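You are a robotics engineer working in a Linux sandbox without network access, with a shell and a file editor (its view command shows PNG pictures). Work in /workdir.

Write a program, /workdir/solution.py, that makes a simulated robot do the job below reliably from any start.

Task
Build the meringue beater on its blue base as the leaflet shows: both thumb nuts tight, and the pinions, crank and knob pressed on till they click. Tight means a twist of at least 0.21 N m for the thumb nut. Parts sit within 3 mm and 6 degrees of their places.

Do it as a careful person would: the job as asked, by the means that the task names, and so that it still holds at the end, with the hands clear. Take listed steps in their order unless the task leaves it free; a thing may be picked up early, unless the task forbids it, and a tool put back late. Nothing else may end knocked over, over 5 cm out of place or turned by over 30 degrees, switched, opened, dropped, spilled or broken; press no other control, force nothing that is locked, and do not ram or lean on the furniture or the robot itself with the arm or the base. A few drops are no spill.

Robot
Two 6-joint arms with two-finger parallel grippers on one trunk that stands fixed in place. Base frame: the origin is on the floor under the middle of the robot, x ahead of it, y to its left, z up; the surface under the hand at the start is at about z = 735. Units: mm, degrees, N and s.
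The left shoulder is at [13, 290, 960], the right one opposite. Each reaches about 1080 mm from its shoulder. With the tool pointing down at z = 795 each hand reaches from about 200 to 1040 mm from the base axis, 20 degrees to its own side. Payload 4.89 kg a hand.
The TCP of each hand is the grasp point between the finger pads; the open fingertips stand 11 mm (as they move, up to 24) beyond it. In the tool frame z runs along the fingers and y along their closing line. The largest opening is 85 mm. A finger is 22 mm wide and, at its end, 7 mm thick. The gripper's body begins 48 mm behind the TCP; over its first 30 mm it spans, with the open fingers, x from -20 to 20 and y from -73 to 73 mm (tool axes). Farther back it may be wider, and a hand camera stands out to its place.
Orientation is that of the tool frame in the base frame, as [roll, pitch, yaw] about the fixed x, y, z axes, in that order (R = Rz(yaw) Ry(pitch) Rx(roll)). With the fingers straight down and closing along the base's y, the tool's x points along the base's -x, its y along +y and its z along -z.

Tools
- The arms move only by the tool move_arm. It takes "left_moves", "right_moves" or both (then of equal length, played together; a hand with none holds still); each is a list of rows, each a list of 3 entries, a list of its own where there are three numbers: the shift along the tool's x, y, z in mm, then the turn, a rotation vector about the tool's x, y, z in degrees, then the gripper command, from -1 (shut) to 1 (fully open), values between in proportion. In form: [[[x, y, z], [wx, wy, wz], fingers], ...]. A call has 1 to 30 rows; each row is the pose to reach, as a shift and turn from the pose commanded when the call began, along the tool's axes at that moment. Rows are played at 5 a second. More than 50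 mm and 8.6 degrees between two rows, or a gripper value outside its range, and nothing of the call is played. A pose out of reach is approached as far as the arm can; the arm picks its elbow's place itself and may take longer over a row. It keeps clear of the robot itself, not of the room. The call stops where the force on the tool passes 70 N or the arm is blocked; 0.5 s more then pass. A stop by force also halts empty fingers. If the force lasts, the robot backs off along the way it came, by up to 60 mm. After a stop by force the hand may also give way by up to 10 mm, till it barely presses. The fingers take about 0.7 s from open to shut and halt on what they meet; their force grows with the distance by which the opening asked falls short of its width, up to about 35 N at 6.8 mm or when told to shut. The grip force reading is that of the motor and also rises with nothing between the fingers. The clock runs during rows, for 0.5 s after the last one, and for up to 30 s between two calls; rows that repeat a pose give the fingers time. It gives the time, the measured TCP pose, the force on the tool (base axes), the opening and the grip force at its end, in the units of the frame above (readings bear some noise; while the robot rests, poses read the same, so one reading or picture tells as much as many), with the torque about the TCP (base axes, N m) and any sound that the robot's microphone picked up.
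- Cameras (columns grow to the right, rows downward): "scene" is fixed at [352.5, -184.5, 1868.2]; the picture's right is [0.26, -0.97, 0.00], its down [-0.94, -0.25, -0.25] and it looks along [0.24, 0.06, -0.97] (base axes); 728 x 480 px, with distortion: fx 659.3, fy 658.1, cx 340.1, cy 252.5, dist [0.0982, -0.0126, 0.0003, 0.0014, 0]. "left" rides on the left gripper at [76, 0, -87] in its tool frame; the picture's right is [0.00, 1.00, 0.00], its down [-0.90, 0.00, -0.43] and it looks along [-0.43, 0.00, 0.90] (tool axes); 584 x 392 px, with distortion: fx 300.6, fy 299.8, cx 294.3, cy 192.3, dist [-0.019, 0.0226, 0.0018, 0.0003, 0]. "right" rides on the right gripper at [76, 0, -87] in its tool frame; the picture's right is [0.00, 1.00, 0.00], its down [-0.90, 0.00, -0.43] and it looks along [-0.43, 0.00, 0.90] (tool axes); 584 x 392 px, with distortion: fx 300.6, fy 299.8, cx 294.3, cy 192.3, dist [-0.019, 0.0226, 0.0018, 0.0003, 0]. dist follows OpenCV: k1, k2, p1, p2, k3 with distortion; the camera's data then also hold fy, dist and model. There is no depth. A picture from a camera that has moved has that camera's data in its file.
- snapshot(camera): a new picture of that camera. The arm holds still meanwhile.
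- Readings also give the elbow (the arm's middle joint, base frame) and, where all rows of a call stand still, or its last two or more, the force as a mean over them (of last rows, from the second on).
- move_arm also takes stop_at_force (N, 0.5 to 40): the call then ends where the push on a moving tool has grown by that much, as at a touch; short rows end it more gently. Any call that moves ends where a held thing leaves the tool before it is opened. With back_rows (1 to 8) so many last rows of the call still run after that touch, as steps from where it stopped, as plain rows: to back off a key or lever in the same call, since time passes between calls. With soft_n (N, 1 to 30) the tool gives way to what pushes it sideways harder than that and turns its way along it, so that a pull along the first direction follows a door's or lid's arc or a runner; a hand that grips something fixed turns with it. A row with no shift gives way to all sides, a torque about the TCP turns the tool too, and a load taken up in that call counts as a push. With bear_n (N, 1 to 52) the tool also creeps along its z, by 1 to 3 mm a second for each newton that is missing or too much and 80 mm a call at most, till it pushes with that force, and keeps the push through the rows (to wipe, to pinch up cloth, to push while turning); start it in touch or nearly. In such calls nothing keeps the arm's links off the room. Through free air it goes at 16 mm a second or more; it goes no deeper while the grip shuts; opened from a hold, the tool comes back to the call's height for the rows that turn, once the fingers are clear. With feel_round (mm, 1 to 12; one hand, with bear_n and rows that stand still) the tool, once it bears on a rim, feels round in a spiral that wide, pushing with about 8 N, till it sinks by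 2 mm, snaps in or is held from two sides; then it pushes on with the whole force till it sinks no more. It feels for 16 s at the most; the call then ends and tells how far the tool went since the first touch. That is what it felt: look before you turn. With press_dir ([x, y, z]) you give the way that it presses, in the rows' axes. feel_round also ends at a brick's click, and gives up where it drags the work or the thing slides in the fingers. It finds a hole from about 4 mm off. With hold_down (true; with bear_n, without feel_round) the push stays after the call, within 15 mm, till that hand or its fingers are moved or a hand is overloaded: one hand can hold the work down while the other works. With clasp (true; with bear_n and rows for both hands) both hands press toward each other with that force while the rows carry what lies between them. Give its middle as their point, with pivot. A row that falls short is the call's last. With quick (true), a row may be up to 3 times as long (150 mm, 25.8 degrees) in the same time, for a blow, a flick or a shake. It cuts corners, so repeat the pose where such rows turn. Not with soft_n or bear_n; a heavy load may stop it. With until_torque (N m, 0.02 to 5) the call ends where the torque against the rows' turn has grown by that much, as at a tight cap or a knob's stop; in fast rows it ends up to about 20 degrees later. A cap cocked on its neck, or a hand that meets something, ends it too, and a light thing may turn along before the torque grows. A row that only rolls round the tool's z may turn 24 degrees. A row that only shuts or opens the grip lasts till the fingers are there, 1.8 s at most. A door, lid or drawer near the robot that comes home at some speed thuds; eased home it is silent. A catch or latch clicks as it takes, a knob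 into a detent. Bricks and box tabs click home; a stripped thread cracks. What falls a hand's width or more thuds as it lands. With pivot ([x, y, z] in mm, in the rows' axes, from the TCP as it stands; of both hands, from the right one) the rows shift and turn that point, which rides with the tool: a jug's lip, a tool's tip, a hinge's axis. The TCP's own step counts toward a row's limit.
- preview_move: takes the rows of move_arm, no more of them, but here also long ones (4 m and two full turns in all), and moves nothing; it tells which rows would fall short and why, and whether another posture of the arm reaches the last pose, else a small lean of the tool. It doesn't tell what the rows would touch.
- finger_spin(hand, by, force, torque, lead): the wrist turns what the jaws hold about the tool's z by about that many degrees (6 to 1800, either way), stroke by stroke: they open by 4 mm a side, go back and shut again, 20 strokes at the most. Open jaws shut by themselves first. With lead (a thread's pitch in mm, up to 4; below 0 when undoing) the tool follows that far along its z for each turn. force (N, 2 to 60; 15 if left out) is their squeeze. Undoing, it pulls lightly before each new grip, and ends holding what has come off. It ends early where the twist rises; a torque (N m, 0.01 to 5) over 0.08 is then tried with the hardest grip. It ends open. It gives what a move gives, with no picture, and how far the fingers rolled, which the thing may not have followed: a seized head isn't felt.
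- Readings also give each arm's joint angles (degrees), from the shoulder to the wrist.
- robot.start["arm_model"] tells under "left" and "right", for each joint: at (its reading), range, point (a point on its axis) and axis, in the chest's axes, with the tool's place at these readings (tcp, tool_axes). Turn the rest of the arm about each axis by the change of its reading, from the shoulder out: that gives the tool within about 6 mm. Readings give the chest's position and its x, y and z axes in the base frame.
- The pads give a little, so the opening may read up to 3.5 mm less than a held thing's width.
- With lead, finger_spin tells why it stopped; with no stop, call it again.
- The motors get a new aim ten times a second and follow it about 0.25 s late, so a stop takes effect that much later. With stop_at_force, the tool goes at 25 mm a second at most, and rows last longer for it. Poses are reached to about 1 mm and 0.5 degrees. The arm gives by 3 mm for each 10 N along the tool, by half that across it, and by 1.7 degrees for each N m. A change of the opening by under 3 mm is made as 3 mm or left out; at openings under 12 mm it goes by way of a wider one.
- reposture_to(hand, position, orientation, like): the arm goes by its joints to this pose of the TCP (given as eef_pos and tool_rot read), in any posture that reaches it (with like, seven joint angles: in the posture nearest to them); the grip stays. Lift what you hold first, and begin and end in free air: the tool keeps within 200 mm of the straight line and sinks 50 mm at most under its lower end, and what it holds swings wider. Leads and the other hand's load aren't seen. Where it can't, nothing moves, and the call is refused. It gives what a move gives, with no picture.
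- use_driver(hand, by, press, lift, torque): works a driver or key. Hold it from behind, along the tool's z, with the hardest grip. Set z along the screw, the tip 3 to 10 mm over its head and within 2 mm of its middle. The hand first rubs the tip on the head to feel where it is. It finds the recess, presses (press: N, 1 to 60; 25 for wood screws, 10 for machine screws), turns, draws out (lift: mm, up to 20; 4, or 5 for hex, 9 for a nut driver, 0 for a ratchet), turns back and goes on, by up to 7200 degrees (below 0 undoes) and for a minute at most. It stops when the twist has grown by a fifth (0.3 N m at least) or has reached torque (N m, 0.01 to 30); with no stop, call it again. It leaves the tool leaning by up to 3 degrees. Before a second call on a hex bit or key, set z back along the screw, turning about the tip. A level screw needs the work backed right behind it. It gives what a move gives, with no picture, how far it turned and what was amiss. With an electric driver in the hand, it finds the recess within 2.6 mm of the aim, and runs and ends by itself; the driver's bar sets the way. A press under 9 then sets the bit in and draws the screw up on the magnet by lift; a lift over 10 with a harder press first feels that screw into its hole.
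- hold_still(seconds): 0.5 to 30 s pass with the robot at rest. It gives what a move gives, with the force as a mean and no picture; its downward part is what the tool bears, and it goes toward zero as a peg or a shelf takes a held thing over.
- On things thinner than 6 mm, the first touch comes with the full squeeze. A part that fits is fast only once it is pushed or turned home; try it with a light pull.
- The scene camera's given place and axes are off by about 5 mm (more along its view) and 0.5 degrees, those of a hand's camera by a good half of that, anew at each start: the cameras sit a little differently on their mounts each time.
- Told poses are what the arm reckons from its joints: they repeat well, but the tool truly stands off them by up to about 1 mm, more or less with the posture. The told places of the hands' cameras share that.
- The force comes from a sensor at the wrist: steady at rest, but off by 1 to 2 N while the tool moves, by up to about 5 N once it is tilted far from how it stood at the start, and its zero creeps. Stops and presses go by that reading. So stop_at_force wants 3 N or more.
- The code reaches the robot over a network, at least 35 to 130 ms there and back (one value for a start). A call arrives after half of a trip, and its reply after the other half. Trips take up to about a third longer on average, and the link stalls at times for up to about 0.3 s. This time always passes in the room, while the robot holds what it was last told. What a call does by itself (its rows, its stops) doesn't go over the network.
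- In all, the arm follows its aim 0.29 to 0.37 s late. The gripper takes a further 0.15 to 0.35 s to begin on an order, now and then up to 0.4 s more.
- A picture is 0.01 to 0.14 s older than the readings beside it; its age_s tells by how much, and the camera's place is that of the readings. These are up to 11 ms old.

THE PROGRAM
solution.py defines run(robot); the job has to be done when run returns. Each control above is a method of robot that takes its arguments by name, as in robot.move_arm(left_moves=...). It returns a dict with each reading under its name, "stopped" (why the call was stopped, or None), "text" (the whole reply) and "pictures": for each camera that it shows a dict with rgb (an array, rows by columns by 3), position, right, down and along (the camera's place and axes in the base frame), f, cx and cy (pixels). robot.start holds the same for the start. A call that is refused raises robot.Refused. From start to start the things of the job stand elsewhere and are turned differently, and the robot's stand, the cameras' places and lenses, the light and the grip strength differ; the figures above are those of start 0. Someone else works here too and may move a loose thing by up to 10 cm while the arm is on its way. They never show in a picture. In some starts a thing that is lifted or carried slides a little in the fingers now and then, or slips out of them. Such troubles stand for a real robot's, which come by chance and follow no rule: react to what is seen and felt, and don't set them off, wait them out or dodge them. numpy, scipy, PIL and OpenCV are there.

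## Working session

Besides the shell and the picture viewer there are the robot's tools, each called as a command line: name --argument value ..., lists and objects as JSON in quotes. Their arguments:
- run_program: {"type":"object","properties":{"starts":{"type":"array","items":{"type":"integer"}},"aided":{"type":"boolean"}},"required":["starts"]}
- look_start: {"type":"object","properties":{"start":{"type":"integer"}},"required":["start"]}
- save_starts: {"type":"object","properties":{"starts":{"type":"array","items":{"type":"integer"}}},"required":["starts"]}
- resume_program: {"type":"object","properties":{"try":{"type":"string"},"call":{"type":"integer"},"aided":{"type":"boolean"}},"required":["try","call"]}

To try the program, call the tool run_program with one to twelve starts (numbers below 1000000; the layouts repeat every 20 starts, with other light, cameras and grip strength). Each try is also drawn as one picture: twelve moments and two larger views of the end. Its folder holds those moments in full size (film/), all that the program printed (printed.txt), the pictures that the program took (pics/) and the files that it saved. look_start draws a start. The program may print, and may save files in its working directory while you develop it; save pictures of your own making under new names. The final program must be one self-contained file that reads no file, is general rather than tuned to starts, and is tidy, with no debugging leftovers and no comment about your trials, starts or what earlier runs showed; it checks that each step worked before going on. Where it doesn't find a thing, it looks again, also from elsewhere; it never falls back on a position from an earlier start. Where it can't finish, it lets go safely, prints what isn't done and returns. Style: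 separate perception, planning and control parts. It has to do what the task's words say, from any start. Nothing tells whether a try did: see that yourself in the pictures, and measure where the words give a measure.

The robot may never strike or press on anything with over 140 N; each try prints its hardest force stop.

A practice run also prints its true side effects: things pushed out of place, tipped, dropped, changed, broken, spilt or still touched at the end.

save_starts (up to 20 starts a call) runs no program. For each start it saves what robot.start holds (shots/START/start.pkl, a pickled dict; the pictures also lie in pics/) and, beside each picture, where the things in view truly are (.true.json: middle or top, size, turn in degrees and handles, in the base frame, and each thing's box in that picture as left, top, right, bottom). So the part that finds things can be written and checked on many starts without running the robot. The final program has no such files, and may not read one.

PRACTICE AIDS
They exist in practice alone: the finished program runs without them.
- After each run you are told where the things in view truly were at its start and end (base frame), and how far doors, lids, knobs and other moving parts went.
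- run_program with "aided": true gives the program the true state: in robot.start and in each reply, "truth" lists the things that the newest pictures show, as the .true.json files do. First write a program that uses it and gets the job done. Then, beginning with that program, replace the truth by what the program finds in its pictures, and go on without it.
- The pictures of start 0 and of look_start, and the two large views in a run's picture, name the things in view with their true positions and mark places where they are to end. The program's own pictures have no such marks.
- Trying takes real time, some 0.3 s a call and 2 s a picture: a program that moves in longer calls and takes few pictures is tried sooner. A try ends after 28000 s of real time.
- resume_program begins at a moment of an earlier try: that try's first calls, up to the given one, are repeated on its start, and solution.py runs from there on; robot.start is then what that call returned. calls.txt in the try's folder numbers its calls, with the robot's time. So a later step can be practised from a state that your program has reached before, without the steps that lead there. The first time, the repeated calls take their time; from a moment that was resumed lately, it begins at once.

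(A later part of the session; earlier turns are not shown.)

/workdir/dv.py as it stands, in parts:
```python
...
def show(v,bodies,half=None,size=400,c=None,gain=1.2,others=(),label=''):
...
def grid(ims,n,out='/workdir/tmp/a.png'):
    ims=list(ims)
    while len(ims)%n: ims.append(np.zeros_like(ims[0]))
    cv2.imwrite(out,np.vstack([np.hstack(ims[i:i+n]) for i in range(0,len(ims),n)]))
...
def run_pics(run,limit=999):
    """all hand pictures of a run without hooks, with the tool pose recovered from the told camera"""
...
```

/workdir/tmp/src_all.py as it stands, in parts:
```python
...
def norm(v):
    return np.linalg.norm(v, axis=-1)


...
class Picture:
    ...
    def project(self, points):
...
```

View /workdir/runs/044_start335/film.png

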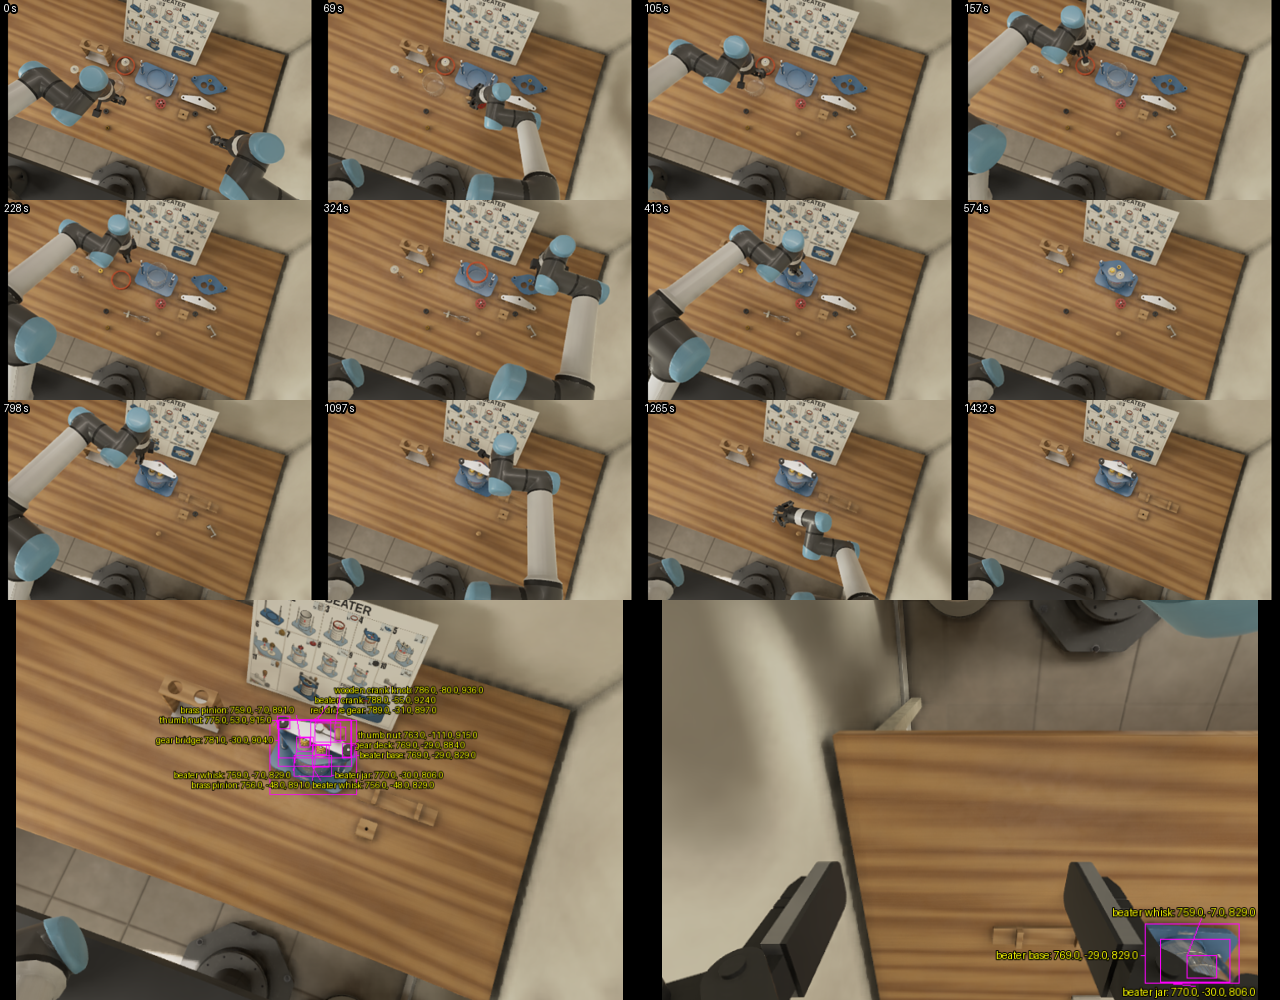

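```bash
cd /workdir; ls runs/044_start335 runs/044_start335/film; ls runs/044_start335/pics | tail -20; cat dv.py | head -120
```

```text
runs/044_start335:
calls.txt
film
film.png
pics
printed.txt
solution.py

runs/044_start335/film:
00_0s.png
01_69s.png
02_105s.png
03_157s.png
04_228s.png
05_324s.png
06_413s.png
07_574s.png
08_798s.png
09_1097s.png
10_1265s.png
11_1432s.png
518_right.json
518_right.png
520_right.json
520_right.png
523_right.json
523_right.png
529_right.json
529_right.png
531_right.json
531_right.png
537_right.json
537_right.png
540_right.json
540_right.png
547_right.json
547_right.png
550_right.json
550_right.png
555_left.json
555_left.png
"""dev: load the sources + drawing helpers"""
import os; os.environ.setdefault('OMP_NUM_THREADS','1'); os.environ.setdefault('OPENBLAS_NUM_THREADS','1')
import pickle, glob, time, json, build
_src=build.source(); open('/workdir/tmp/src_all.py','w').write(_src)
exec(compile(_src,'/workdir/tmp/src_all.py','exec'))
np.set_printoptions(precision=2,suppress=True,linewidth=170)
def tool_of(s,h): return pose(s[h+'_eef_pos'],Rotation.from_euler('xyz',s[h+'_tool_rot'],degrees=True).as_matrix())
def load_views(files):
    R=[pickle.load(open(f,'rb')) for f in files]; out=[]; M={}
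    for h in ('left','right'):
        sh=[r['pictures'][h] for r in R if h in r['pictures'] and r['state'][h+'_width']>84]
        if sh: M[h]=find_mount(sh)[0]
    for f,r in zip(files,R):
        h,p=list(r['pictures'].items())[0]; T=tool_of(r['state'],h)
        v=Picture(p,T,M[h],r['state'][h+'_width']); v.name=f.split('/')[-1][:-4]; v.truth=r.get('truth'); v.hand=h; out.append(v)
    return out
def show(v,bodies,half=None,size=400,c=None,gain=1.2,others=(),label=''):
    if half is None:
        s=-size/v.height; M=np.array([[s,0,-s*v.width],[0,s,size]]); dims=(int(-s*v.width),size)
    else:
        c=bodies[0].middle if c is None else np.array(c,float); u=v.project(c); d=(c-v.eye)@v.camera[:3,2]
        s=-size/(2*half*v.data['f']/d); M=np.array([[s,0,size/2-s*u[0]],[0,s,size/2-s*u[1]]]); dims=(size,size)
    im=np.clip(cv2.warpAffine(v.data['rgb'][:,:,::-1],M,dims,flags=cv2.INTER_CUBIC)*gain,0,255).astype(np.uint8)
    for b in bodies:
        P,_=outline_in(v,b.kind,b.pose,[o for o in list(bodies)+list(others) if o is not b],2000)
        for q in v.project(apply(b.pose,P))*s+M[:,2]: cv2.circle(im,tuple(np.round(q*8).astype(int)),6,(0,255,0),-1,cv2.LINE_AA,3)
    cv2.putText(im,getattr(v,'name','')+' '+label,(3,14),0,0.45,(0,255,255),1)
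    return im
def grid(ims,n,out='/workdir/tmp/a.png'):
    ims=list(ims)
    while len(ims)%n: ims.append(np.zeros_like(ims[0]))
    cv2.imwrite(out,np.vstack([np.hstack(ims[i:i+n]) for i in range(0,len(ims),n)]))
def pv(f):
    r=pickle.load(open(f if f.endswith('.pkl') else f+'.pkl','rb')); h,p=list(r['pictures'].items())[0]; T=tool_of(r['state'],h)
    v=Picture(p,T,inverse(T)@r['camera'],r['state'][h+'_width']); v.name=f.split('/')[-1]; v.hand=h; v.tool=T; return v
def last(): return sorted(glob.glob('/workdir/runs/*'))[-1]+'/'
def survey_views(s):
    d=glob.glob(f'/workdir/runs/01[12]_start{20+s}')[0]
    return load_views([f'{d}/{h}{k}.pkl' for h in ('left','right') for k in range(3)])
def ortho(V,level,area,cell=1.0):
    x,y=np.meshgrid(np.arange(area[2],area[0],-cell),np.arange(area[3],area[1],-cell),indexing='ij'); P=np.dstack([x,y,np.full_like(x,735+level)]); out=[]
    for v in V:
        px=v.project(P); out.append(np.clip(v.sample(v.image,px)*v.contains(px)[...,None]*1.1,0,255).astype(np.uint8)[...,::-1])
    return out
KINDS={k.name:k for k in (BASE,JAR,SEAL,DECK,WHISK,PINION,GEAR,BRIDGE,NUT,CRANK,KNOB,RACK,BLOCK,BRIDGE_REST,LEAFLET)}
def saved_bodies(s): return [Body(KINDS[n],T) for n,T in pickle.load(open(f'/workdir/tmp/scene{s}.pkl','rb'))[2]]
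def rp(run,n):
    """picture n of a run, with the belief at that time"""
    d=glob.glob(f'/workdir/runs/*{run}')[-1] if not run.startswith('/') else run
    d=sorted(glob.glob(f'/workdir/runs/*{run}'))[-1]
    r=pickle.load(open(f'{d}/p{n:03d}.pkl','rb')); data=dict(r['data'],rgb=cv2.imdecode(r['png'],1))
    v=Picture(data,r['tool'],r['mount'],r['width']); v.name=f'p{n}'; v.truth=r['truth']; v.hand=r['hand']; v.held=r['held']; v.t=r['t']
    sc=Scene(); sc.bench=Bench(*r['bench']); sc.bodies=[Body(KINDS[k],T,b) for k,T,b in r['bodies']]; sc.built={k:sc.bodies[i] for k,i in r['built'].items()}
    v.scene=sc; v.load=None if r['load'] is None else sc.bodies[r['load']]
    return v
def ROUTE(sc,arm,a,b,opening,load=None,held=None): return Router(sc,arm,opening,load,held).rows(a,b)
route=ROUTE
def run_pics(run,limit=999):
    """all hand pictures of a run without hooks, with the tool pose recovered from the told camera"""
    d=sorted(glob.glob(f'/workdir/runs/*{run}'))[-1]; told={'left':(75.76,0.13,-86.27),'right':(75.0,0.51,-85.16)}; raw=[]
    for f in sorted(glob.glob(d+'/pics/*.json')):
        n,h=f.split('/')[-1][:-5].split('_')
        if h=="scene" or int(n)==0 or len(raw)>=limit: continue
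        j=json.load(open(f)); j['rgb']=cv2.imread(f[:-4]+'png')[:,:,::-1].copy()
        R=Rotation.from_matrix(np.array([j['right'],j['down'],j['along']]).T).as_matrix()
        M=NOMINAL_MOUNT.copy(); M[:3,3]=told[h]
        raw.append((int(n),h,j,pose(j['position'],R)@inverse(M)))
    M={h:find_mount([j for n,g,j,T in raw if g==h][:3])[0] for h in told}; out=[]
    for n,h,j,T in raw:
        v=Picture(j,T,M[h],85.2); v.name=f'{n}{h[0]}'; v.n=n; v.hand=h; out.append(v)
    return out
def offline_survey(V,sc=None,verbose=True):
    sc=sc or Scene()
    if sc.lacks(LEAFLET): sc.bench=find_bench(Overview(V,*WHOLE_AREA))
    for k in filter(sc.lacks,SEARCH_ORDER):
        r=sc.detect(sc.overview(V,*WHOLE_AREA,sc.bodies),k,sc.bodies)
        if verbose: print(k.name,k.sure,' '.join(f'{s:.2f}@{Body(k,T).middle[0]:.0f},{Body(k,T).middle[1]:.0f}t{tilt(T):.0f}' for s,T in r[:5]))
        for s,T in r:
            if sc.lacks(k) and s>=k.sure and not overlaps(Body(k,T),sc.bodies): sc.put(Body(k,T),T)
    return sc
```

```bash
cd /workdir && cat > c1.py <<'E'
from dv import *
ims=[]
for run,c in (('044_start335',(769,-29,860)),('044_start338',(829,-45,860))):
    V=run_pics(run); c=np.array(c,float)
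    sc=[]
    for v in V[len(V)//3:]:
        d=c-v.eye; el=np.degrees(np.arcsin(-d[2]/np.linalg.norm(d)))
        u=v.project(c)
        if (c-v.eye)@v.camera[:3,2]>50 and 40<u[0]<544 and 30<u[1]<300: sc.append((el+np.linalg.norm(d)/40,v))
    sc.sort(key=lambda t:t[0])
    for s,v in sc[:4]: ims.append(show(v,[],half=110,size=300,c=c,label=run[-3:]))
for run,c in (('044_start334',(522,-112,935)),('044_start337',(777,-87,937))):
    V=run_pics(run)
    for v in V[-4:]: ims.append(show(v,[],half=60,size=300,c=c,label=run[-3:]))
grid(ims,4)
E
python3 c1.py 2>&1 | head -c 2000
```

```text
(no output)
```

View /workdir/tmp/a.png

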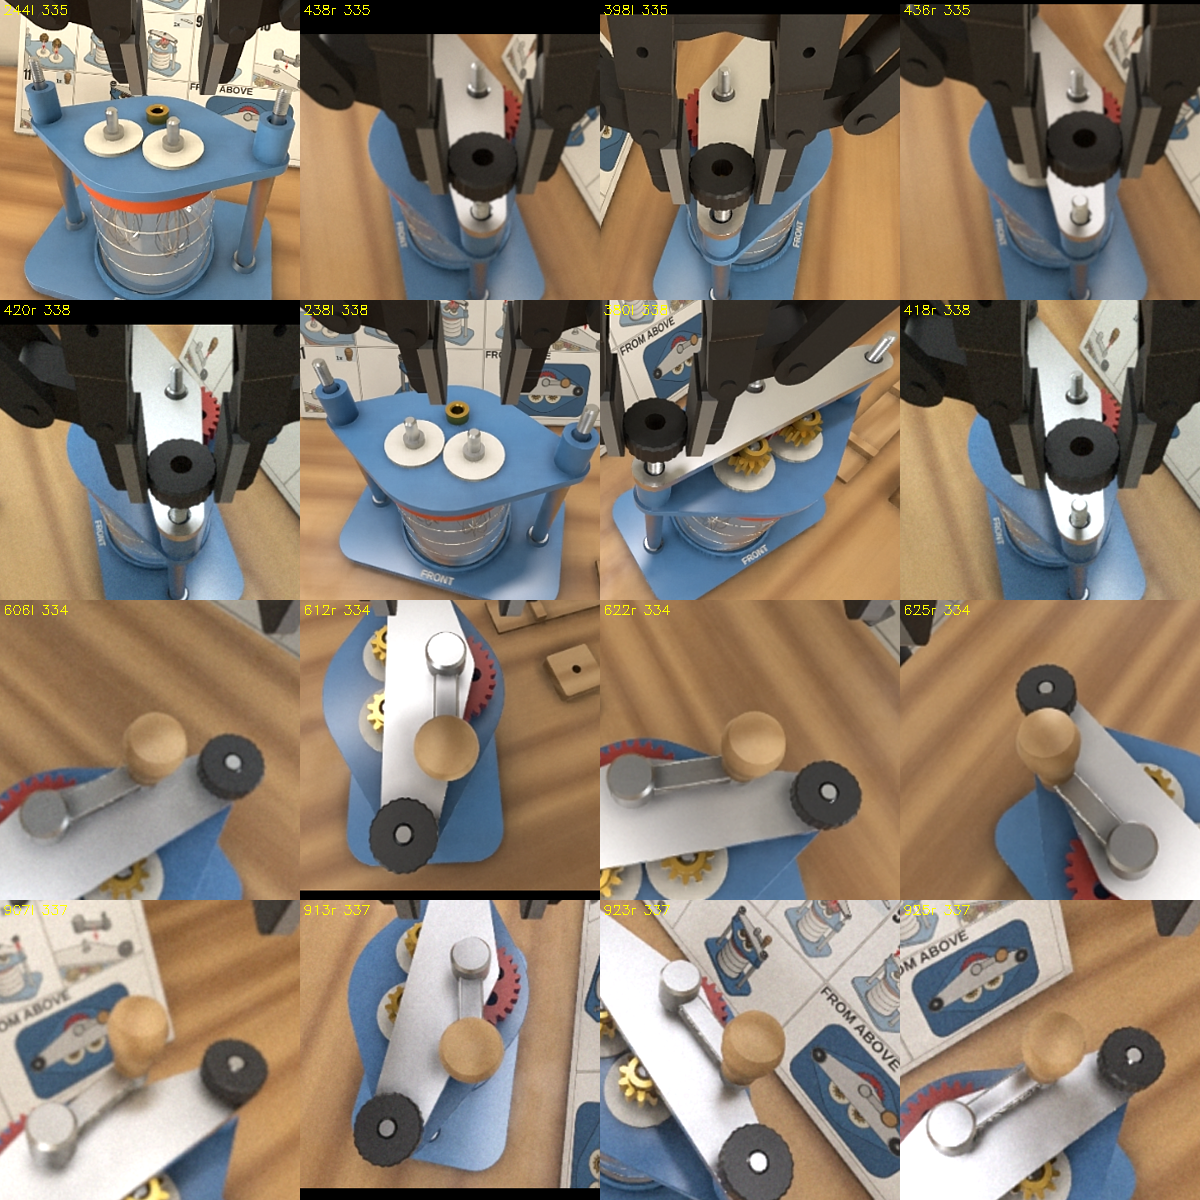

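```bash
cd /workdir && cat runs/044_start337/printed.txt; wc -l runs/044_start337/calls.txt; sed -n 500,700p runs/044_start337/calls.txt | cut -c1-150 | head -c 14000
```

```text
Trouble: the crank slipped out of the fingers.
Trouble: the knob slipped out of the fingers.
Trouble: the knob does not go in.
Trouble: the knob does not go in.
Trouble: the knob does not go in.
Trouble: the knob slipped out of the fingers.
The beater is built.
868 runs/044_start337/calls.txt
500 1393.3 s snapshot
501 1396.7 s move_arm
502 1398.7 s move_arm
503 1398.7 s snapshot
504 1404.3 s move_arm
505 1404.3 s snapshot
506 1421.3 s move_arm
507 1422.3 s move_arm
508 1423.1 s move_arm
509 1428.2 s move_arm
510 1428.3 s snapshot
511 1433.1 s move_arm
512 1433.2 s snapshot
513 1435.5 s move_arm
514 1437.4 s move_arm
515 1437.4 s snapshot
516 1439.9 s move_arm
517 1442.1 s move_arm
518 1443.7 s move_arm
519 1446.0 s move_arm
520 1450.5 s move_arm
521 1450.5 s snapshot
522 1453.0 s move_arm
523 1455.2 s move_arm
524 1456.8 s move_arm
525 1458.4 s move_arm
526 1460.0 s move_arm
527 1466.7 s move_arm
528 1467.7 s move_arm
529 1468.5 s move_arm
530 1470.3 s move_arm
531 1474.6 s move_arm
532 1474.6 s snapshot
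533 1479.4 s move_arm
534 1479.5 s snapshot
535 1486.0 s move_arm
536 1487.0 s move_arm
537 1487.9 s move_arm
538 1487.9 s snapshot
539 1491.9 s move_arm
540 1492.0 s snapshot
541 1494.9 s move_arm
542 1501.5 s move_arm
543 1501.5 s snapshot
544 1504.0 s move_arm
545 1506.2 s move_arm
546 1507.8 s move_arm
547 1510.1 s move_arm
548 1512.7 s move_arm
549 1514.5 s move_arm
550 1519.2 s move_arm
551 1521.0 s move_arm
552 1521.0 s snapshot
553 1525.9 s move_arm
554 1525.9 s snapshot
555 1532.6 s move_arm
556 1532.7 s snapshot
557 1536.7 s move_arm
558 1536.7 s snapshot
559 1540.7 s move_arm
560 1540.7 s snapshot
561 1545.0 s move_arm
562 1545.0 s snapshot
563 1552.3 s move_arm
564 1552.4 s snapshot
565 1556.6 s move_arm
566 1556.6 s snapshot
567 1560.0 s move_arm
568 1562.9 s move_arm
569 1562.9 s snapshot
570 1565.4 s move_arm
571 1567.6 s move_arm
572 1569.3 s move_arm
573 1571.5 s move_arm
574 1576.2 s move_arm
575 1577.2 s move_arm
576 1578.0 s move_arm
577 1578.0 s snapshot
578 1580.2 s move_arm
579 1580.2 s snapshot
580 1581.5 s move_arm
581 1582.9 s move_arm
582 1584.7 s move_arm
583 1585.9 s move_arm
584 1586.9 s move_arm
585 1587.0 s snapshot
586 1588.2 s move_arm
587 1589.6 s move_arm
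588 1591.4 s move_arm
589 1592.6 s move_arm
590 1593.6 s move_arm
591 1593.7 s snapshot
592 1595.0 s move_arm
593 1596.4 s move_arm
594 1598.2 s move_arm
595 1599.4 s move_arm
596 1600.4 s move_arm
597 1600.5 s snapshot
598 1601.7 s move_arm
599 1603.2 s move_arm
600 1605.0 s move_arm
601 1606.2 s move_arm
602 1607.2 s move_arm
603 1607.2 s snapshot
604 1608.5 s move_arm
605 1609.9 s move_arm
606 1611.7 s move_arm
607 1612.9 s move_arm
608 1614.1 s move_arm
609 1614.2 s snapshot
610 1615.4 s move_arm
611 1616.9 s move_arm
612 1618.7 s move_arm
613 1620.0 s move_arm
614 1621.2 s move_arm
615 1621.2 s snapshot
616 1622.5 s move_arm
617 1623.7 s move_arm
618 1625.5 s move_arm
619 1626.8 s move_arm
620 1629.0 s move_arm
621 1633.2 s move_arm
622 1634.2 s move_arm
623 1635.0 s move_arm
624 1635.1 s snapshot
625 1637.6 s move_arm
626 1639.7 s move_arm
627 1641.3 s move_arm
628 1642.8 s move_arm
629 1644.4 s move_arm
630 1646.8 s move_arm
631 1648.6 s move_arm
632 1648.6 s snapshot
633 1652.8 s move_arm
634 1652.9 s snapshot
635 1659.6 s move_arm
636 1659.7 s snapshot
637 1663.7 s move_arm
638 1663.7 s snapshot
639 1666.7 s move_arm
640 1669.5 s move_arm
641 1669.6 s snapshot
642 1672.3 s move_arm
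643 1674.5 s move_arm
644 1676.3 s move_arm
645 1678.5 s move_arm
646 1682.9 s move_arm
647 1682.9 s snapshot
648 1685.0 s move_arm
649 1685.1 s snapshot
650 1686.3 s move_arm
651 1687.8 s move_arm
652 1689.6 s move_arm
653 1690.8 s move_arm
654 1691.8 s move_arm
655 1691.9 s snapshot
656 1693.2 s move_arm
657 1694.6 s move_arm
658 1696.4 s move_arm
659 1697.6 s move_arm
660 1698.6 s move_arm
661 1698.7 s snapshot
662 1700.0 s move_arm
663 1701.3 s move_arm
664 1703.2 s move_arm
665 1704.4 s move_arm
666 1705.4 s move_arm
667 1705.4 s snapshot
668 1706.7 s move_arm
669 1708.1 s move_arm
670 1710.0 s move_arm
671 1711.2 s move_arm
672 1712.2 s move_arm
673 1712.2 s snapshot
674 1713.5 s move_arm
675 1714.9 s move_arm
676 1716.7 s move_arm
677 1718.2 s move_arm
678 1719.2 s move_arm
679 1719.2 s snapshot
680 1720.5 s move_arm
681 1721.9 s move_arm
682 1723.7 s move_arm
683 1724.9 s move_arm
684 1726.2 s move_arm
685 1726.2 s snapshot
686 1727.5 s move_arm
687 1729.0 s move_arm
688 1730.8 s move_arm
689 1732.0 s move_arm
690 1734.2 s move_arm
691 1738.2 s move_arm
692 1738.3 s snapshot
693 1740.8 s move_arm
694 1742.6 s move_arm
695 1744.3 s move_arm
696 1745.9 s move_arm
697 1747.5 s move_arm
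698 1749.8 s move_arm
699 1751.7 s move_arm
700 1751.7 s snapshot
```

```bash
cd /workdir && wc -l src/*.py && cat src/60_job.py | head -c 29000
```

```text
    13 src/00_head.py
   243 src/10_geometry.py
   332 src/20_parts.py
   233 src/30_vision.py
   274 src/35_survey.py
   113 src/36_fallen.py
   234 src/37_scene.py
   276 src/40_planning.py
   247 src/45_moves.py
   141 src/50_control.py
   544 src/60_job.py
  2650 total
# ----------------------------------------------------------------------------
# The job: look, take, set in, check
# ----------------------------------------------------------------------------

SURVEY_X, SURVEY_Y, SURVEY_Z = (350, 610, 840), 230, 1060
ATTEMPTS = 14
PROBES = [(0, 0), (1.6, 0), (-1.6, 0), (0, 1.4), (0, -1.4), (3.2, 0), (-3.2, 0)]    # along the view, and across it
LONGEST_SLIDE = 28.0        # a part hangs at most this much lower in the fingers than believed
CRANK_SKEW = 2.0            # the crank is turned back where it points farther off than this
ARM_GIVE = 4.0              # a pulling hand lags this far behind its aim


class Job:
    def __init__(self, robot):
        self.robot, self.scene = robot, Scene()
        self.hands = [Hand(robot, 'left', 1), Hand(robot, 'right', -1)]
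        self.arms = [hand.arm for hand in self.hands]
        self.goal = pose()      # of the latest way that a hand set out on
        self.surveys = 0
        self.finished = []      # the steps whose part has clicked or come tight
        self.done = []

    # -- getting about --

    def hand_of(self, move):
        return self.hands[self.arms.index(move.arm)]

    def router(self, hand):
        return Router(self.scene, hand.arm, hand.width, hand.load, hand.held)

    def travel(self, hand, goal, opening):
        self.goal = goal
        if opening < hand.opening:
            hand.set_jaws(opening)
        rows = self.router(hand).rows(hand.tool, goal)
        if rows is None:
            raise Trouble(f'the {hand.name} hand has no free way')
        hand.follow(rows)
        hand.set_jaws(opening)

    def park(self, hand):
        home = shift(310, 450 * hand.arm.side, 1080) @ turn(y=180)
        if hand.off(home) > 10:
            self.travel(hand, home, FULL_OPENING)

    def go(self, hand, goal, opening):
        """Brings a hand to a pose, once the other one is out of its way."""
        for other in self.hands:
            if other is not hand:
                self.park(other)
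        self.travel(hand, goal, opening)

    def back_off(self, hand):
        """Draws the open hand back along its fingers."""
        away = hand.arm.backed_off(hand.tool)
        hand.play(hand.rows_to(hand.arm.nearest(hand.tool @ shift(z=-STRAIGHT)), 5))
        hand.move(away, 12)

    # -- looking --

    def look(self, body, distance, hand=None, count=1):
        """Pictures of a body from about that distance, from different sides."""
        marks = apply(body.pose, body.kind.shape.skin[::len(body.kind.shape.skin) // 30 + 1])
        ignore = self.scene.beater if body.kind is BASE else [body]
        options = [(cost + 6 * (hand not in (None, each)), each, tool) for each in self.hands
                   for cost, tool in viewpoints(self.scene, each.arm, body.middle, distance, marks, ignore)]
        pictures = []
        for _, each, tool in sorted(options, key=lambda option: option[0]):
            eye = (tool @ each.mount)[:3, 3]
            if len(pictures) < count and all(norm(eye - picture.eye) > 0.4 * distance for picture in pictures):
                if Router(self.scene, each.arm, FULL_OPENING).rows(each.tool, tool):
                    self.go(each, tool, FULL_OPENING)
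                    pictures.append(each.shoot())
                    hand = each
        if not pictures:
            raise Trouble(f'no camera gets a view of the {body.kind.name}')
        return pictures

    def locate(self, body, hand=None):
        """Looks closely at a body on the bench, and round about if it has gone. Returns the pictures."""
        if body.kind is BASE:
            return self.find_beater(hand)
        near = 130 + 0.55 * body.kind.shape.size
        for distance in (near, 300, near):
            pictures = self.look(body, distance, hand, count=2)
            T, before = find_near(self.scene, body, pictures, self.scene.others(body)), body.middle
            if T is not None:
                self.scene.put(body, T)
                if distance == near and norm(body.middle - before) < 40:
                    return pictures
            elif distance != near:
                break
        self.scene.forget(body)
        raise Trouble(f'the {body.kind.name} is not where it was')

    def bench_pictures(self):
        """Pictures of the whole bench from above, with the hands turned differently each time."""
        roll, pictures = (0, 60, -60)[self.surveys % 3], []
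        self.surveys += 1
        for hand in self.hands:
            shots = []
            for x in SURVEY_X:
                tool = shift(x, SURVEY_Y * hand.arm.side, SURVEY_Z) @ turn(z=roll * hand.arm.side) @ turn(y=180)
                self.go(hand, hand.arm.nearest(tool), FULL_OPENING)
                shots.append(hand.shoot())
            pictures += hand.calibrate(shots)
        return pictures

    def pick_out(self, kind, pictures):
        """Adds to the scene the lacking things of a kind that the pictures show; doubtful ones after a closer look."""
        scene, looked_at = self.scene, []
        known = scene.surer_than(kind)
        for score, T in scene.detect(scene.overview(pictures, *WHOLE_AREA, known), kind, known):
            body, known = Body(kind, T), scene.surer_than(kind)
            if scene.lacks(kind) and score >= 0.6 * kind.sure and not overlaps(body, known + looked_at):
                if score < kind.sure and len(looked_at) < 3:
                    looked_at.append(body)
                    T = None
                    with suppress(Trouble):
                        T = find_near(scene, body, self.look(body, 230, count=2), known)
                elif score < kind.sure:
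                    break
                if T is not None:
                    scene.discover(body, T)

    def survey(self):
        """Looks for everything that is lacking."""
        scene = self.scene
        try:
            scene.floor = BENCH_Z + scene.unknown_height()
            pictures = self.bench_pictures()
            if scene.lacks(LEAFLET):
                scene.bench = find_bench(Overview(pictures, *WHOLE_AREA))
            for kind in filter(scene.lacks, SEARCH_ORDER):
                scene.floor = BENCH_Z + scene.unknown_height()
                self.pick_out(kind, pictures)
        finally:
            scene.floor = BENCH_Z
        return pictures

    def find_beater(self, hand=None):
        """Finds the beater after it has been moved."""
        pictures = self.look(self.scene.base, 330, hand, count=2)
        if not (find_beater(self.scene, pictures) or track_beater(self.scene, pictures)):
            raise Trouble('the beater is not where it was')
        return pictures

    def sight(self, hand, step=None):
        """Checks, from where the hand is, how its load and the beater stand."""
        picture, scene = hand.shoot(), self.scene
        if hand.load:
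            hand.held = seen_in_hand(picture, hand.load.kind, hand.held, hand.grip.point)
            hand.load.pose = hand.tool @ hand.held
            if norm(rotation_vector(inverse(hand.grip.held) @ hand.held)) > 12:
                hand.grip = replace(hand.grip, held=hand.held)
                raise Trouble(f'the {hand.load.kind.name} has swung in the fingers')
        if step and not find_seat(scene, step, [picture]):
            scene.beater_lost = True
            raise Trouble('the beater is not where it was')

    def close_ups(self, hand, body):
        """Two pictures of a part of the beater."""
        return self.look(body, 150 + 0.55 * body.kind.shape.size, hand, count=2)

    def inspect_seat(self, hand, step):
        """Looks at the place for a step's part from above."""
        if not find_seat(self.scene, step, self.close_ups(hand, self.scene.built.get(step.host, self.scene.base))):
            self.find_beater(hand)

    def inspect_part(self, hand, body):
        """Pictures of a part on the beater, to which the beater's pose has been fitted."""
        pictures = self.close_ups(hand, body)
        return pictures if track_beater(self.scene, pictures) else self.find_beater(hand)

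    def crank_angle(self, hand=None):
        """Looks how far the crank is turned from the line of the posts."""
        crank = self.scene.built['crank']
        refit_host(self.scene, STEP_NAMED['knob'], self.inspect_part(hand, crank))
        return wrap(heading(crank.pose) - heading(self.scene.base.pose))

    # -- handling --

    def grasp(self, hand, move):
        """Finds the body of a planned move precisely and shuts the hand on it."""
        scene, body, grip = self.scene, move.body, move.grip
        pictures = self.locate(body, hand)
        pick = stance(scene, hand.arm, body, Spot(body.pose), grip)[1]
        if pick is None or body.loose and not lifts_freely(scene, body):
            raise Trouble(f'the {body.kind.name} cannot be taken that way')
        self.go(hand, hand.arm.backed_off(pick), grip.opening)
        motion = refit_loose(scene, body, hand.shoot(), pictures)
        if motion is None:
            raise Trouble(f'the {body.kind.name} has moved')
        body.pose, pick = motion @ body.pose, motion @ pick
        self.close_in(hand, pick, grip)
        hand.take(body, grip.spun(inverse(pick) @ body.pose))

    def close_in(self, hand, tool, grip):
        """Brings the open fingers round a part, feeling its way."""
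        hand.grip = grip
        if hand.feel(tool @ shift(z=-STRAIGHT), 5) > 3 or hand.feel(tool, 3) > 2.5:
            raise Trouble('the fingers met something on their way in')

    def carry(self, move, step=None):
        """Takes a part and sets it down on the bench or into the beater."""
        hand = self.hand_of(move)
        if move.spot.seat and move.grip.lean > 20:
            self.inspect_seat(hand, step)
        self.grasp(hand, move)
        hand.move(self.router(hand).lift_off(hand.tool), 4)
        if move.spot.seat:
            self.set_in(hand, step, self.hover_over_seat(hand, step))
        elif move.body.kind is BRIDGE and move.spot.settled is not None:
            self.hover(hand, move.spot, 45)
            self.leave(hand)
            self.locate(move.body, hand)
        else:
            self.set_down(hand, move.spot)

    def drag(self, move):
        """Slides a part along the bench under the shut fingertips."""
        hand, body = self.hand_of(move), move.body
        self.go(hand, hand.arm.backed_off(move.pick), 0)
        hand.feel(move.pick @ shift(z=-10), 5)
        hand.feel(move.pick @ shift(z=6), 1.5)
        hand.slide((move.spot.pose - body.pose)[:3, 3])
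        self.back_off(hand)
        self.scene.put(body, move.spot.pose)
        self.locate(body, hand)

    def hover(self, hand, spot, height):
        """Brings the load over a spot. Returns the turn about its axis with which it goes there."""
        tool = stance(self.scene, hand.arm, hand.load, spot, hand.grip)[1]
        if tool is None:
            raise Trouble(f'the {hand.load.kind.name} cannot be set down that way')
        aim = tool @ hand.grip.held
        self.go(hand, hand.arm.nearest(shift(z=height) @ aim @ inverse(hand.held)), 0)
        return inverse(spot.pose) @ aim

    def hover_over_seat(self, hand, step):
        """The same for the load's seat, with a look at both."""
        spot = Spot(self.scene.seat(step), step.rise, seat=True)
        spin = self.hover(hand, spot, max(step.rise + 22, 205 - step.seat[2]))
        self.sight(hand, step)
        return spin

    def set_down(self, hand, spot):
        body = hand.load
        aim = spot.pose @ self.hover(hand, spot, 45)
        self.sight(hand)
        hand.feel(shift(z=8) @ aim @ inverse(hand.held), 5)
        hand.feel(shift(z=-3) @ aim @ inverse(hand.held), 1.5, 4)
        if body.pose[2, 3] > aim[2, 3] + LONGEST_SLIDE:
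            raise Trouble('something lies where the part was to be set down')
        hand.let_go()
        self.scene.put(body, aim if spot.settled is None else spot.settled)
        self.back_off(hand)

    def leave(self, hand):
        """Lowers the load as it hangs, till it touches or the arm has no more room, and lets go of it."""
        body = hand.load
        hand.play(self.router(hand).sinking_rows(hand.tool), stop_at_force=4)
        hand.let_go()
        self.scene.drop(body)
        self.back_off(hand)

    def set_in(self, hand, step, spin):
        """Lowers the held part onto its seat and lets go of it."""
        body = hand.load
        try:
            if not any(self.lower(hand, step, spin, probe) for probe in (PROBES if step.probe else [(0, 0)] * 3)):
                raise Trouble(f'the {step.name} does not go in')
        except Slip:
            body.pose = self.scene.seat(step) @ spin
        hand.let_go()
        self.scene.build_in(step, body)
        self.back_off(hand)

    def lower(self, hand, step, spin, probe):
        """One go at sinking the held part from just above the beater. Returns whether it sank."""
        ahead = unit((hand.tool @ hand.mount)[:3, 2] * (1, 1, 0))
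        offset = probe[0] * ahead + probe[1] * np.cross(UP, ahead)

        def tool(height):
            return shift(*(offset + height * UP)) @ self.scene.seat(step) @ spin @ inverse(hand.held)

        def height():
            return (hand.load.pose - self.scene.seat(step))[2, 3]

        hand.feel(tool(step.rise), 5)
        self.sight(hand, step)
        hand.feel(tool(step.rise - 3))
        hand.feel(tool(-4), 2 if step.rise < 70 else 4, 4 if step.probe else TOUCH)
        if height() > step.slack:
            hand.sink(6 if step.probe else 10)
        if height() > step.slack and not step.probe:
            hand.bear(10, feel_round=3)
        if height() <= step.slack and not (step.probe and height() < -3):
            return True
        hand.feel(shift(z=step.rise - height()) @ hand.tool, 3, 15)
        return False

    def reach_for(self, step, choice):
        """Brings a hand to just above a part on the beater. Returns the hand, its pose on the part, and the grip."""
        body = self.scene.built[step.name]
        move = plan_hold(self.scene, self.arms, step, choice)
        if move is None:
            self.bring_within_reach()
            raise Trouble(f'no hand reaches the {step.name}')
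        hand, before = self.hand_of(move), body.pose
        self.go(hand, hand.arm.backed_off(move.pick), move.grip.opening)
        self.sight(hand, step)
        return hand, shift(*(body.pose - before)[:3, 3]) @ move.pick, move.grip

    def set_in_anew(self, step):
        """Takes a part that has stuck on its way down, and lowers it again."""
        hand, tool, grip = self.reach_for(step, step.kind.grips)
        body = self.scene.built[step.name]
        self.close_in(hand, tool, grip)
        hand.take(body, grip.spun(inverse(tool) @ body.pose))
        self.scene.take_out(step)
        self.set_in(hand, step, turn(z=heading(body.pose) - heading(self.scene.base.pose) if body.kind.round else 0))
        return hand

    def check_seated(self, hand, step, slack):
        """Looks whether a step's part sits in its place, at most `slack` too high. Raises if it has gone."""
        scene, body = self.scene, self.scene.built[step.name]
        if shows_built(scene, step, [hand.shoot()]) and sits_well(scene, step, slack):
            return True
        if not shows_built(scene, step, self.inspect_part(hand, body)):
            scene.take_out(step)
            scene.drop(body)
            self.finished = [other for other in self.finished if other is not step]
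            raise Trouble(f'the {step.name} is not on the beater')
        return sits_well(scene, step, slack)

    def touch(self, step, grip):
        """Sets the fingertips on a step's part. Returns the hand."""
        hand, tool, _ = self.reach_for(step, [grip])
        home = shift(z=(self.scene.seat(step) - self.scene.built[step.name].pose)[2, 3]) @ tool
        hand.feel(tool @ shift(z=-10), 5)
        hand.feel(home @ shift(z=6), 1.5)
        if not -4 < (hand.tool - home)[2, 3] < step.slack + 4:
            raise Trouble(f'the fingertips missed the {step.name}')
        return hand

    def bed_in(self, step):
        """Pushes a snug part down, harder and from another side each time that it stays high."""
        for force in BEDDING_FORCES:
            hand = self.touch(step, step.bed)
            self.scene.shunned.append(self.goal)
            hand.sink(force)
            self.back_off(hand)
            if self.check_seated(hand, step, 1.5):
                break

    def press(self, step):
        hand = self.touch(step, step.press)
        hand.press_home()
        self.back_off(hand)
        if not any(each.clicked for each in self.hands):
            raise Trouble(f'the {step.name} did not click')
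        return hand

    def screw(self, step):
        hand, tool, grip = self.reach_for(step, [step.screw])
        self.close_in(hand, tool, grip)
        tight = any(hand.spin(720) for _ in range(6))
        body = self.scene.built[step.name]
        body.pose = shift(z=(hand.tool - tool)[2, 3]) @ body.pose
        self.back_off(hand)
        if not tight:
            raise Trouble(f'the {step.name} did not come tight')
        return hand

    def square_crank(self):
        """Turns the crank back along the bridge, as the leaflet has it, if it has swung off."""
        angle = self.crank_angle()
        for _ in range(3):
            if abs(angle) > CRANK_SKEW:
                hand, tool, grip = self.reach_for(STEP_NAMED['crank'], [g for g in CRANK.grips if tilt(g.held) > 179])
                self.close_in(hand, tool, grip)
                hand.twist(angle)
                self.back_off(hand)
                angle = self.crank_angle(hand)

    # -- the steps --

    def take_stock(self):
        """Finds all things, and which side of the base is its front."""
        pictures = self.survey()
        if any(self.scene.lacks(kind) for kind in SEARCH_ORDER):
            pictures += self.survey()
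        if self.scene.lacks(BASE):
            raise Trouble('the base is not to be found')
        base = self.scene.base
        evidence = front_evidence(base, pictures, self.scene.others(base))
        if abs(evidence) < 0.2:
            evidence += front_evidence(base, self.look(base, 240, count=3), self.scene.others(base))
        if evidence < 0:
            base.pose = base.pose @ turn(z=180)

    def bring_within_reach(self):
        """Draws the base nearer where the hands could not press or screw on it."""
        scene = self.scene
        goal = tow_goal(scene, self.arms)
        for _ in range(5):
            move = out_of_reach(self.arms, scene.base.pose) > 1 and (
                plan_tow(scene, self.arms, goal) or plan_tow(scene, self.arms, tow_goal(scene, self.arms)))
            if not move:
                break
            hand, way = self.hand_of(move), (move.spot.pose - scene.base.pose)[:3, 3]
            self.grasp(hand, move)
            hand.feel(shift(*(way + ARM_GIVE * unit(way))) @ hand.tool, 2, 35)
            hand.let_go()
            self.back_off(hand)
            self.find_beater(hand)

    def make_room(self):
        """Moves the parts that the growing beater would hem in."""
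        for body in hemmed_in(self.scene, self.arms):
            move = move_aside(self.scene, self.arms, body)
            if move:
                self.carry(move)

    def bring(self, step):
        """Brings a step's part to its seat, by way of the bench where need be. Returns the hand that did."""
        scene, looked = self.scene, False
        for _ in range(8):
            move = plan_step(scene, self.arms, step)
            if move and move.grip is step.kind.drag:
                self.drag(move)
            elif move:
                self.carry(move, step)
                if move.spot.seat:
                    return self.hand_of(move)
            elif looked:
                break
            elif scene.lacks(step.kind):
                self.survey()
            else:
                self.locate(next(body for body in scene.all(step.kind) if body.loose))
            looked = not move
        raise Trouble(f'the {step.kind.name} cannot be found or taken')

    def fit_part(self, step):
        """Does one step of the leaflet, or what is left of it."""
        hand = self.hands[0] if step.name in self.scene.built else self.bring(step)
        if not self.check_seated(hand, step, step.slack + 1.5):
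            if step in self.finished or not self.check_seated(self.set_in_anew(step), step, step.slack + 2.5):
                raise Trouble(f'the {step.name} does not sit in its place')
        if step.bed:
            self.bed_in(step)
        if step.press or step.screw:
            hand = self.press(step) if step.press else self.screw(step)
            self.finished.append(step)
            if not self.check_seated(hand, step, 5.5 if step.press else 3.5):
                raise Trouble(f'the {step.name} is not down on its seat')

    def put_away(self, hand):
        """Sets the held part down on a free place of the bench, squarely if it can."""
        scene, body = self.scene, hand.load
        hand.feel(hand.arm.nearest(shift(z=25) @ hand.tool), 4, 15)
        move = cheapest(Move(cost + spot.risk, body, hand.arm, hand.grip, tool, spot)
                        for spot in bench_spots(scene, body)
                        for cost, tool in [stance(scene, hand.arm, body, spot, hand.grip)])
        if move:
            return self.set_down(hand, move.spot)
        router = self.router(hand)
        for place in free_places(scene, body):
            goal = shift(*(place - body.middle)[:2], CARRY_HEIGHT - router.underside(hand.tool[None])[0]) @ hand.tool
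            if router.rows(hand.tool, goal):
                self.go(hand, goal, 0)
                return self.leave(hand)
        raise Trouble('there is no free place on the bench')

    def recover(self):
        """Leaves both hands empty and clear of things, and finds what has been lost."""
        scene = self.scene
        for hand in self.hands:
            body = hand.load
            if body and body.loose and hand.holds(hand.grip):
                self.put_away(hand)
            elif body:
                hand.let_go()
                if body.loose:
                    scene.drop(body)
            if min(gaps(scene, hand.arm, hand.tool[None], hand.width, leeway=5))[0] < 15:
                hand.set_jaws(max(hand.grip.opening if hand.grip else 0, hand.opening))
                self.back_off(hand)
            if body and body.loose:
                self.locate(body, hand)
        if scene.beater_lost:
            self.find_beater()
            scene.beater_lost = False

    def persist(self, action, *arguments):
        """Tries an action again and again, tidying up after each trouble and shunning what led to it."""
        self.scene.shunned.clear()
        for attempt in range(ATTEMPTS):
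            try:
                if attempt:
                    self.recover()
                return action(*arguments)
            except Exception as trouble:
                reason = str(trouble) if isinstance(trouble, Trouble) else repr(trouble)
                print(f'Trouble: {reason}.')
                self.scene.shunned.append(self.goal)
        raise Trouble(reason)

    def build(self):
        self.persist(self.take_stock)
        self.persist(self.bring_within_reach)
        with suppress(Trouble):
            self.persist(self.make_room)
        for step in STEPS:
            for hand in self.hands:
                hand.clicked = False
            self.persist(self.fit_part, step)
            self.done.append(step)
            if step.kind in (CRANK, KNOB):
                with suppress(Trouble):
                    self.persist(self.square_crank)

    def stand_clear(self):
        """Leaves both hands empty and out of the way. A part that finds no better place is set straight down."""
        with suppress(Trouble):
            self.persist(self.recover)
        for hand in self.hands:
            with suppress(Trouble):
                if hand.load:
                    self.leave(hand)
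                self.persist(self.park, hand)


def run(robot):
    job = Job(robot)
    try:
        job.build()
    except Trouble as trouble:
        print(f'Gave up: {trouble}.')
    job.stand_clear()
    missing = [step.name for step in STEPS if step not in job.done]
    print(f'Not done: {", ".join(missing)}.' if missing else 'The beater is built.')
```

```bash
cd /workdir && cat > c2.py <<'E'
from dv import *
V=run_pics('044_start337')
print(len(V)); print(' '.join(v.name for v in V if v.n>520))
E
python3 c2.py 2>&1 | head -c 2000; grep -n "KNOB" src/*.py | head -20; grep -n "def seen_in_hand" -A32 src/37_scene.py src/30_vision.py src/35_survey.py | cut -d- -f3- | head -60
```

```text
200
523l 531l 533l 539l 546r 552r 555r 558r 563l 565l 568l 574l 585r 588r 592r 594r 597r 606r 608r 610r 612r 614r 616r 618r 620r 624r 632r 634r 640r 646r 652r 658r 664r 670r 679r 688r 690r 692r 694r 697r 703r 705r 711r 717r 723r 729r 735r 741r 749r 757r 759r 761r 763r 766r 772r 774r 780r 786r 792r 798r 805r 811r 820r 828r 830r 832r 834r 837r 846r 848r 850r 852r 855r 857r 862l 864l 866l 868l 871l 877l 879l 885l 892r 899r 902r 907l 913r 923r 925r
src/20_parts.py:268:CRANK, KNOB, RACK, BLOCK = crank_kind(), knob_kind(), rack_kind(), block_kind()
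src/20_parts.py:320:    Step('knob', KNOB, (CRANK_THROW, GEAR_Y, 185), 24, 8, 'crank', probe=True, press=pressing(36)),
src/37_scene.py:5:SEARCH_ORDER = (LEAFLET, BASE, DECK, RACK, SEAL, GEAR, BRIDGE, JAR, NUT, PINION, WHISK, CRANK, BLOCK, KNOB)
src/60_job.py:521:            if step.kind in (CRANK, KNOB):
src/37_scene.py:215:def seen_in_hand(picture, kind, held, grip_point):
    """The pose in the tool frame of a held part. It changes only where the picture clearly shows
    that the part has slid or swung between the pads."""
    T, across = picture.tool @ held, picture.tool[:3, 1]
    centre, down = apply(T, grip_point), -unit(UP - across * across[2])
    slides = np.array([a * down + b * np.cross(down, across) for a in np.arange(-3, 10.1, 0.5) for b in range(-5, 6)])
    far = [shift(*(way * down)) @ T for way in (12, 18)]
    swung = [about(centre, turn(*(angle * across))) @ T for angle in (-20, -14, -9, -5, 5, 9, 14, 20)]
    options = [(support(kind, T, [picture]) + 0.08, T)]
    for poses, play, doubt in (([T], (0.05, 0.01), 0), (far, (1.0, 0.5), 0.08), (swung, (0.05, 1.5), 0.15)):
        guesses = []
        for guess in poses:
            scores = edge_scores(picture, kind, guess, (), slides, 0.8, 300)[0] - 0.01 * norm(slides)
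            guesses.append((scores.max(), shift(*slides[scores.argmax()]) @ guess))
        guess = max(guesses, key=lambda option: option[0])[1]
        fitted = fit([Body(kind, guess)], [picture], np.array([0.8, 0.2, 0.8, *play, 0.05]),
                     reaches=(3, 2, 1.5, 1.5), axes=picture.tool[:3, :3], centre=centre) @ guess
        if apply(inverse(picture.tool) @ fitted, kind.shape.skin)[:, 2].min() < fingertip(picture.opening):
            options.append((support(kind, fitted, [picture]) - doubt, fitted))
    return inverse(picture.tool) @ max(options, key=lambda option: option[0])[1]
```

```bash
cd /workdir && cat > c2.py <<'E'
from dv import *
V={v.n:v for v in run_pics('044_start337')}
ims=[]
for n in (555,558,568,574,592,597,606,608,620,624,632,634,646,679,697,703,705,766,772,774,837,871,877,879):
    v=V[n]; im=v.data['rgb'][::-1,::-1,::-1][20:340,132:452].copy(); im=cv2.resize(im,(240,240)); cv2.putText(im,v.name,(3,14),0,0.45,(0,255,255),1); ims.append(im)
grid(ims,6)
E
python3 c2.py 2>&1 | head -c 2000; sed -n '/^def knob_kind/,/^def rack_kind/p' src/20_parts.py
```

```text
def knob_kind():
    shape = Shape(1.0).turned([(3, 0), (8.3, 0), (8, 5.8), (11.65, 18), (12.5, 25), (10.5, 32.1), (5, 35.3), (0, 36)],
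                              rims=(0, 1, 5))
    depths = {0: 12, 20: 9, 40: 4.6, 55: 6.5, 62: 6.5, 68: 8.3, 75: 8, 82: 10, 93: 9, 105: 7}
    return Kind('knob', shape, 'rough', [Rest(lying(shape, turn(y=81.5)), 13, risk=1), Rest(pose(), 25, 0, 3)],
                0.9, round=True, grips=grips((0, 0, 24), 25, depths))


def rack_kind():
```

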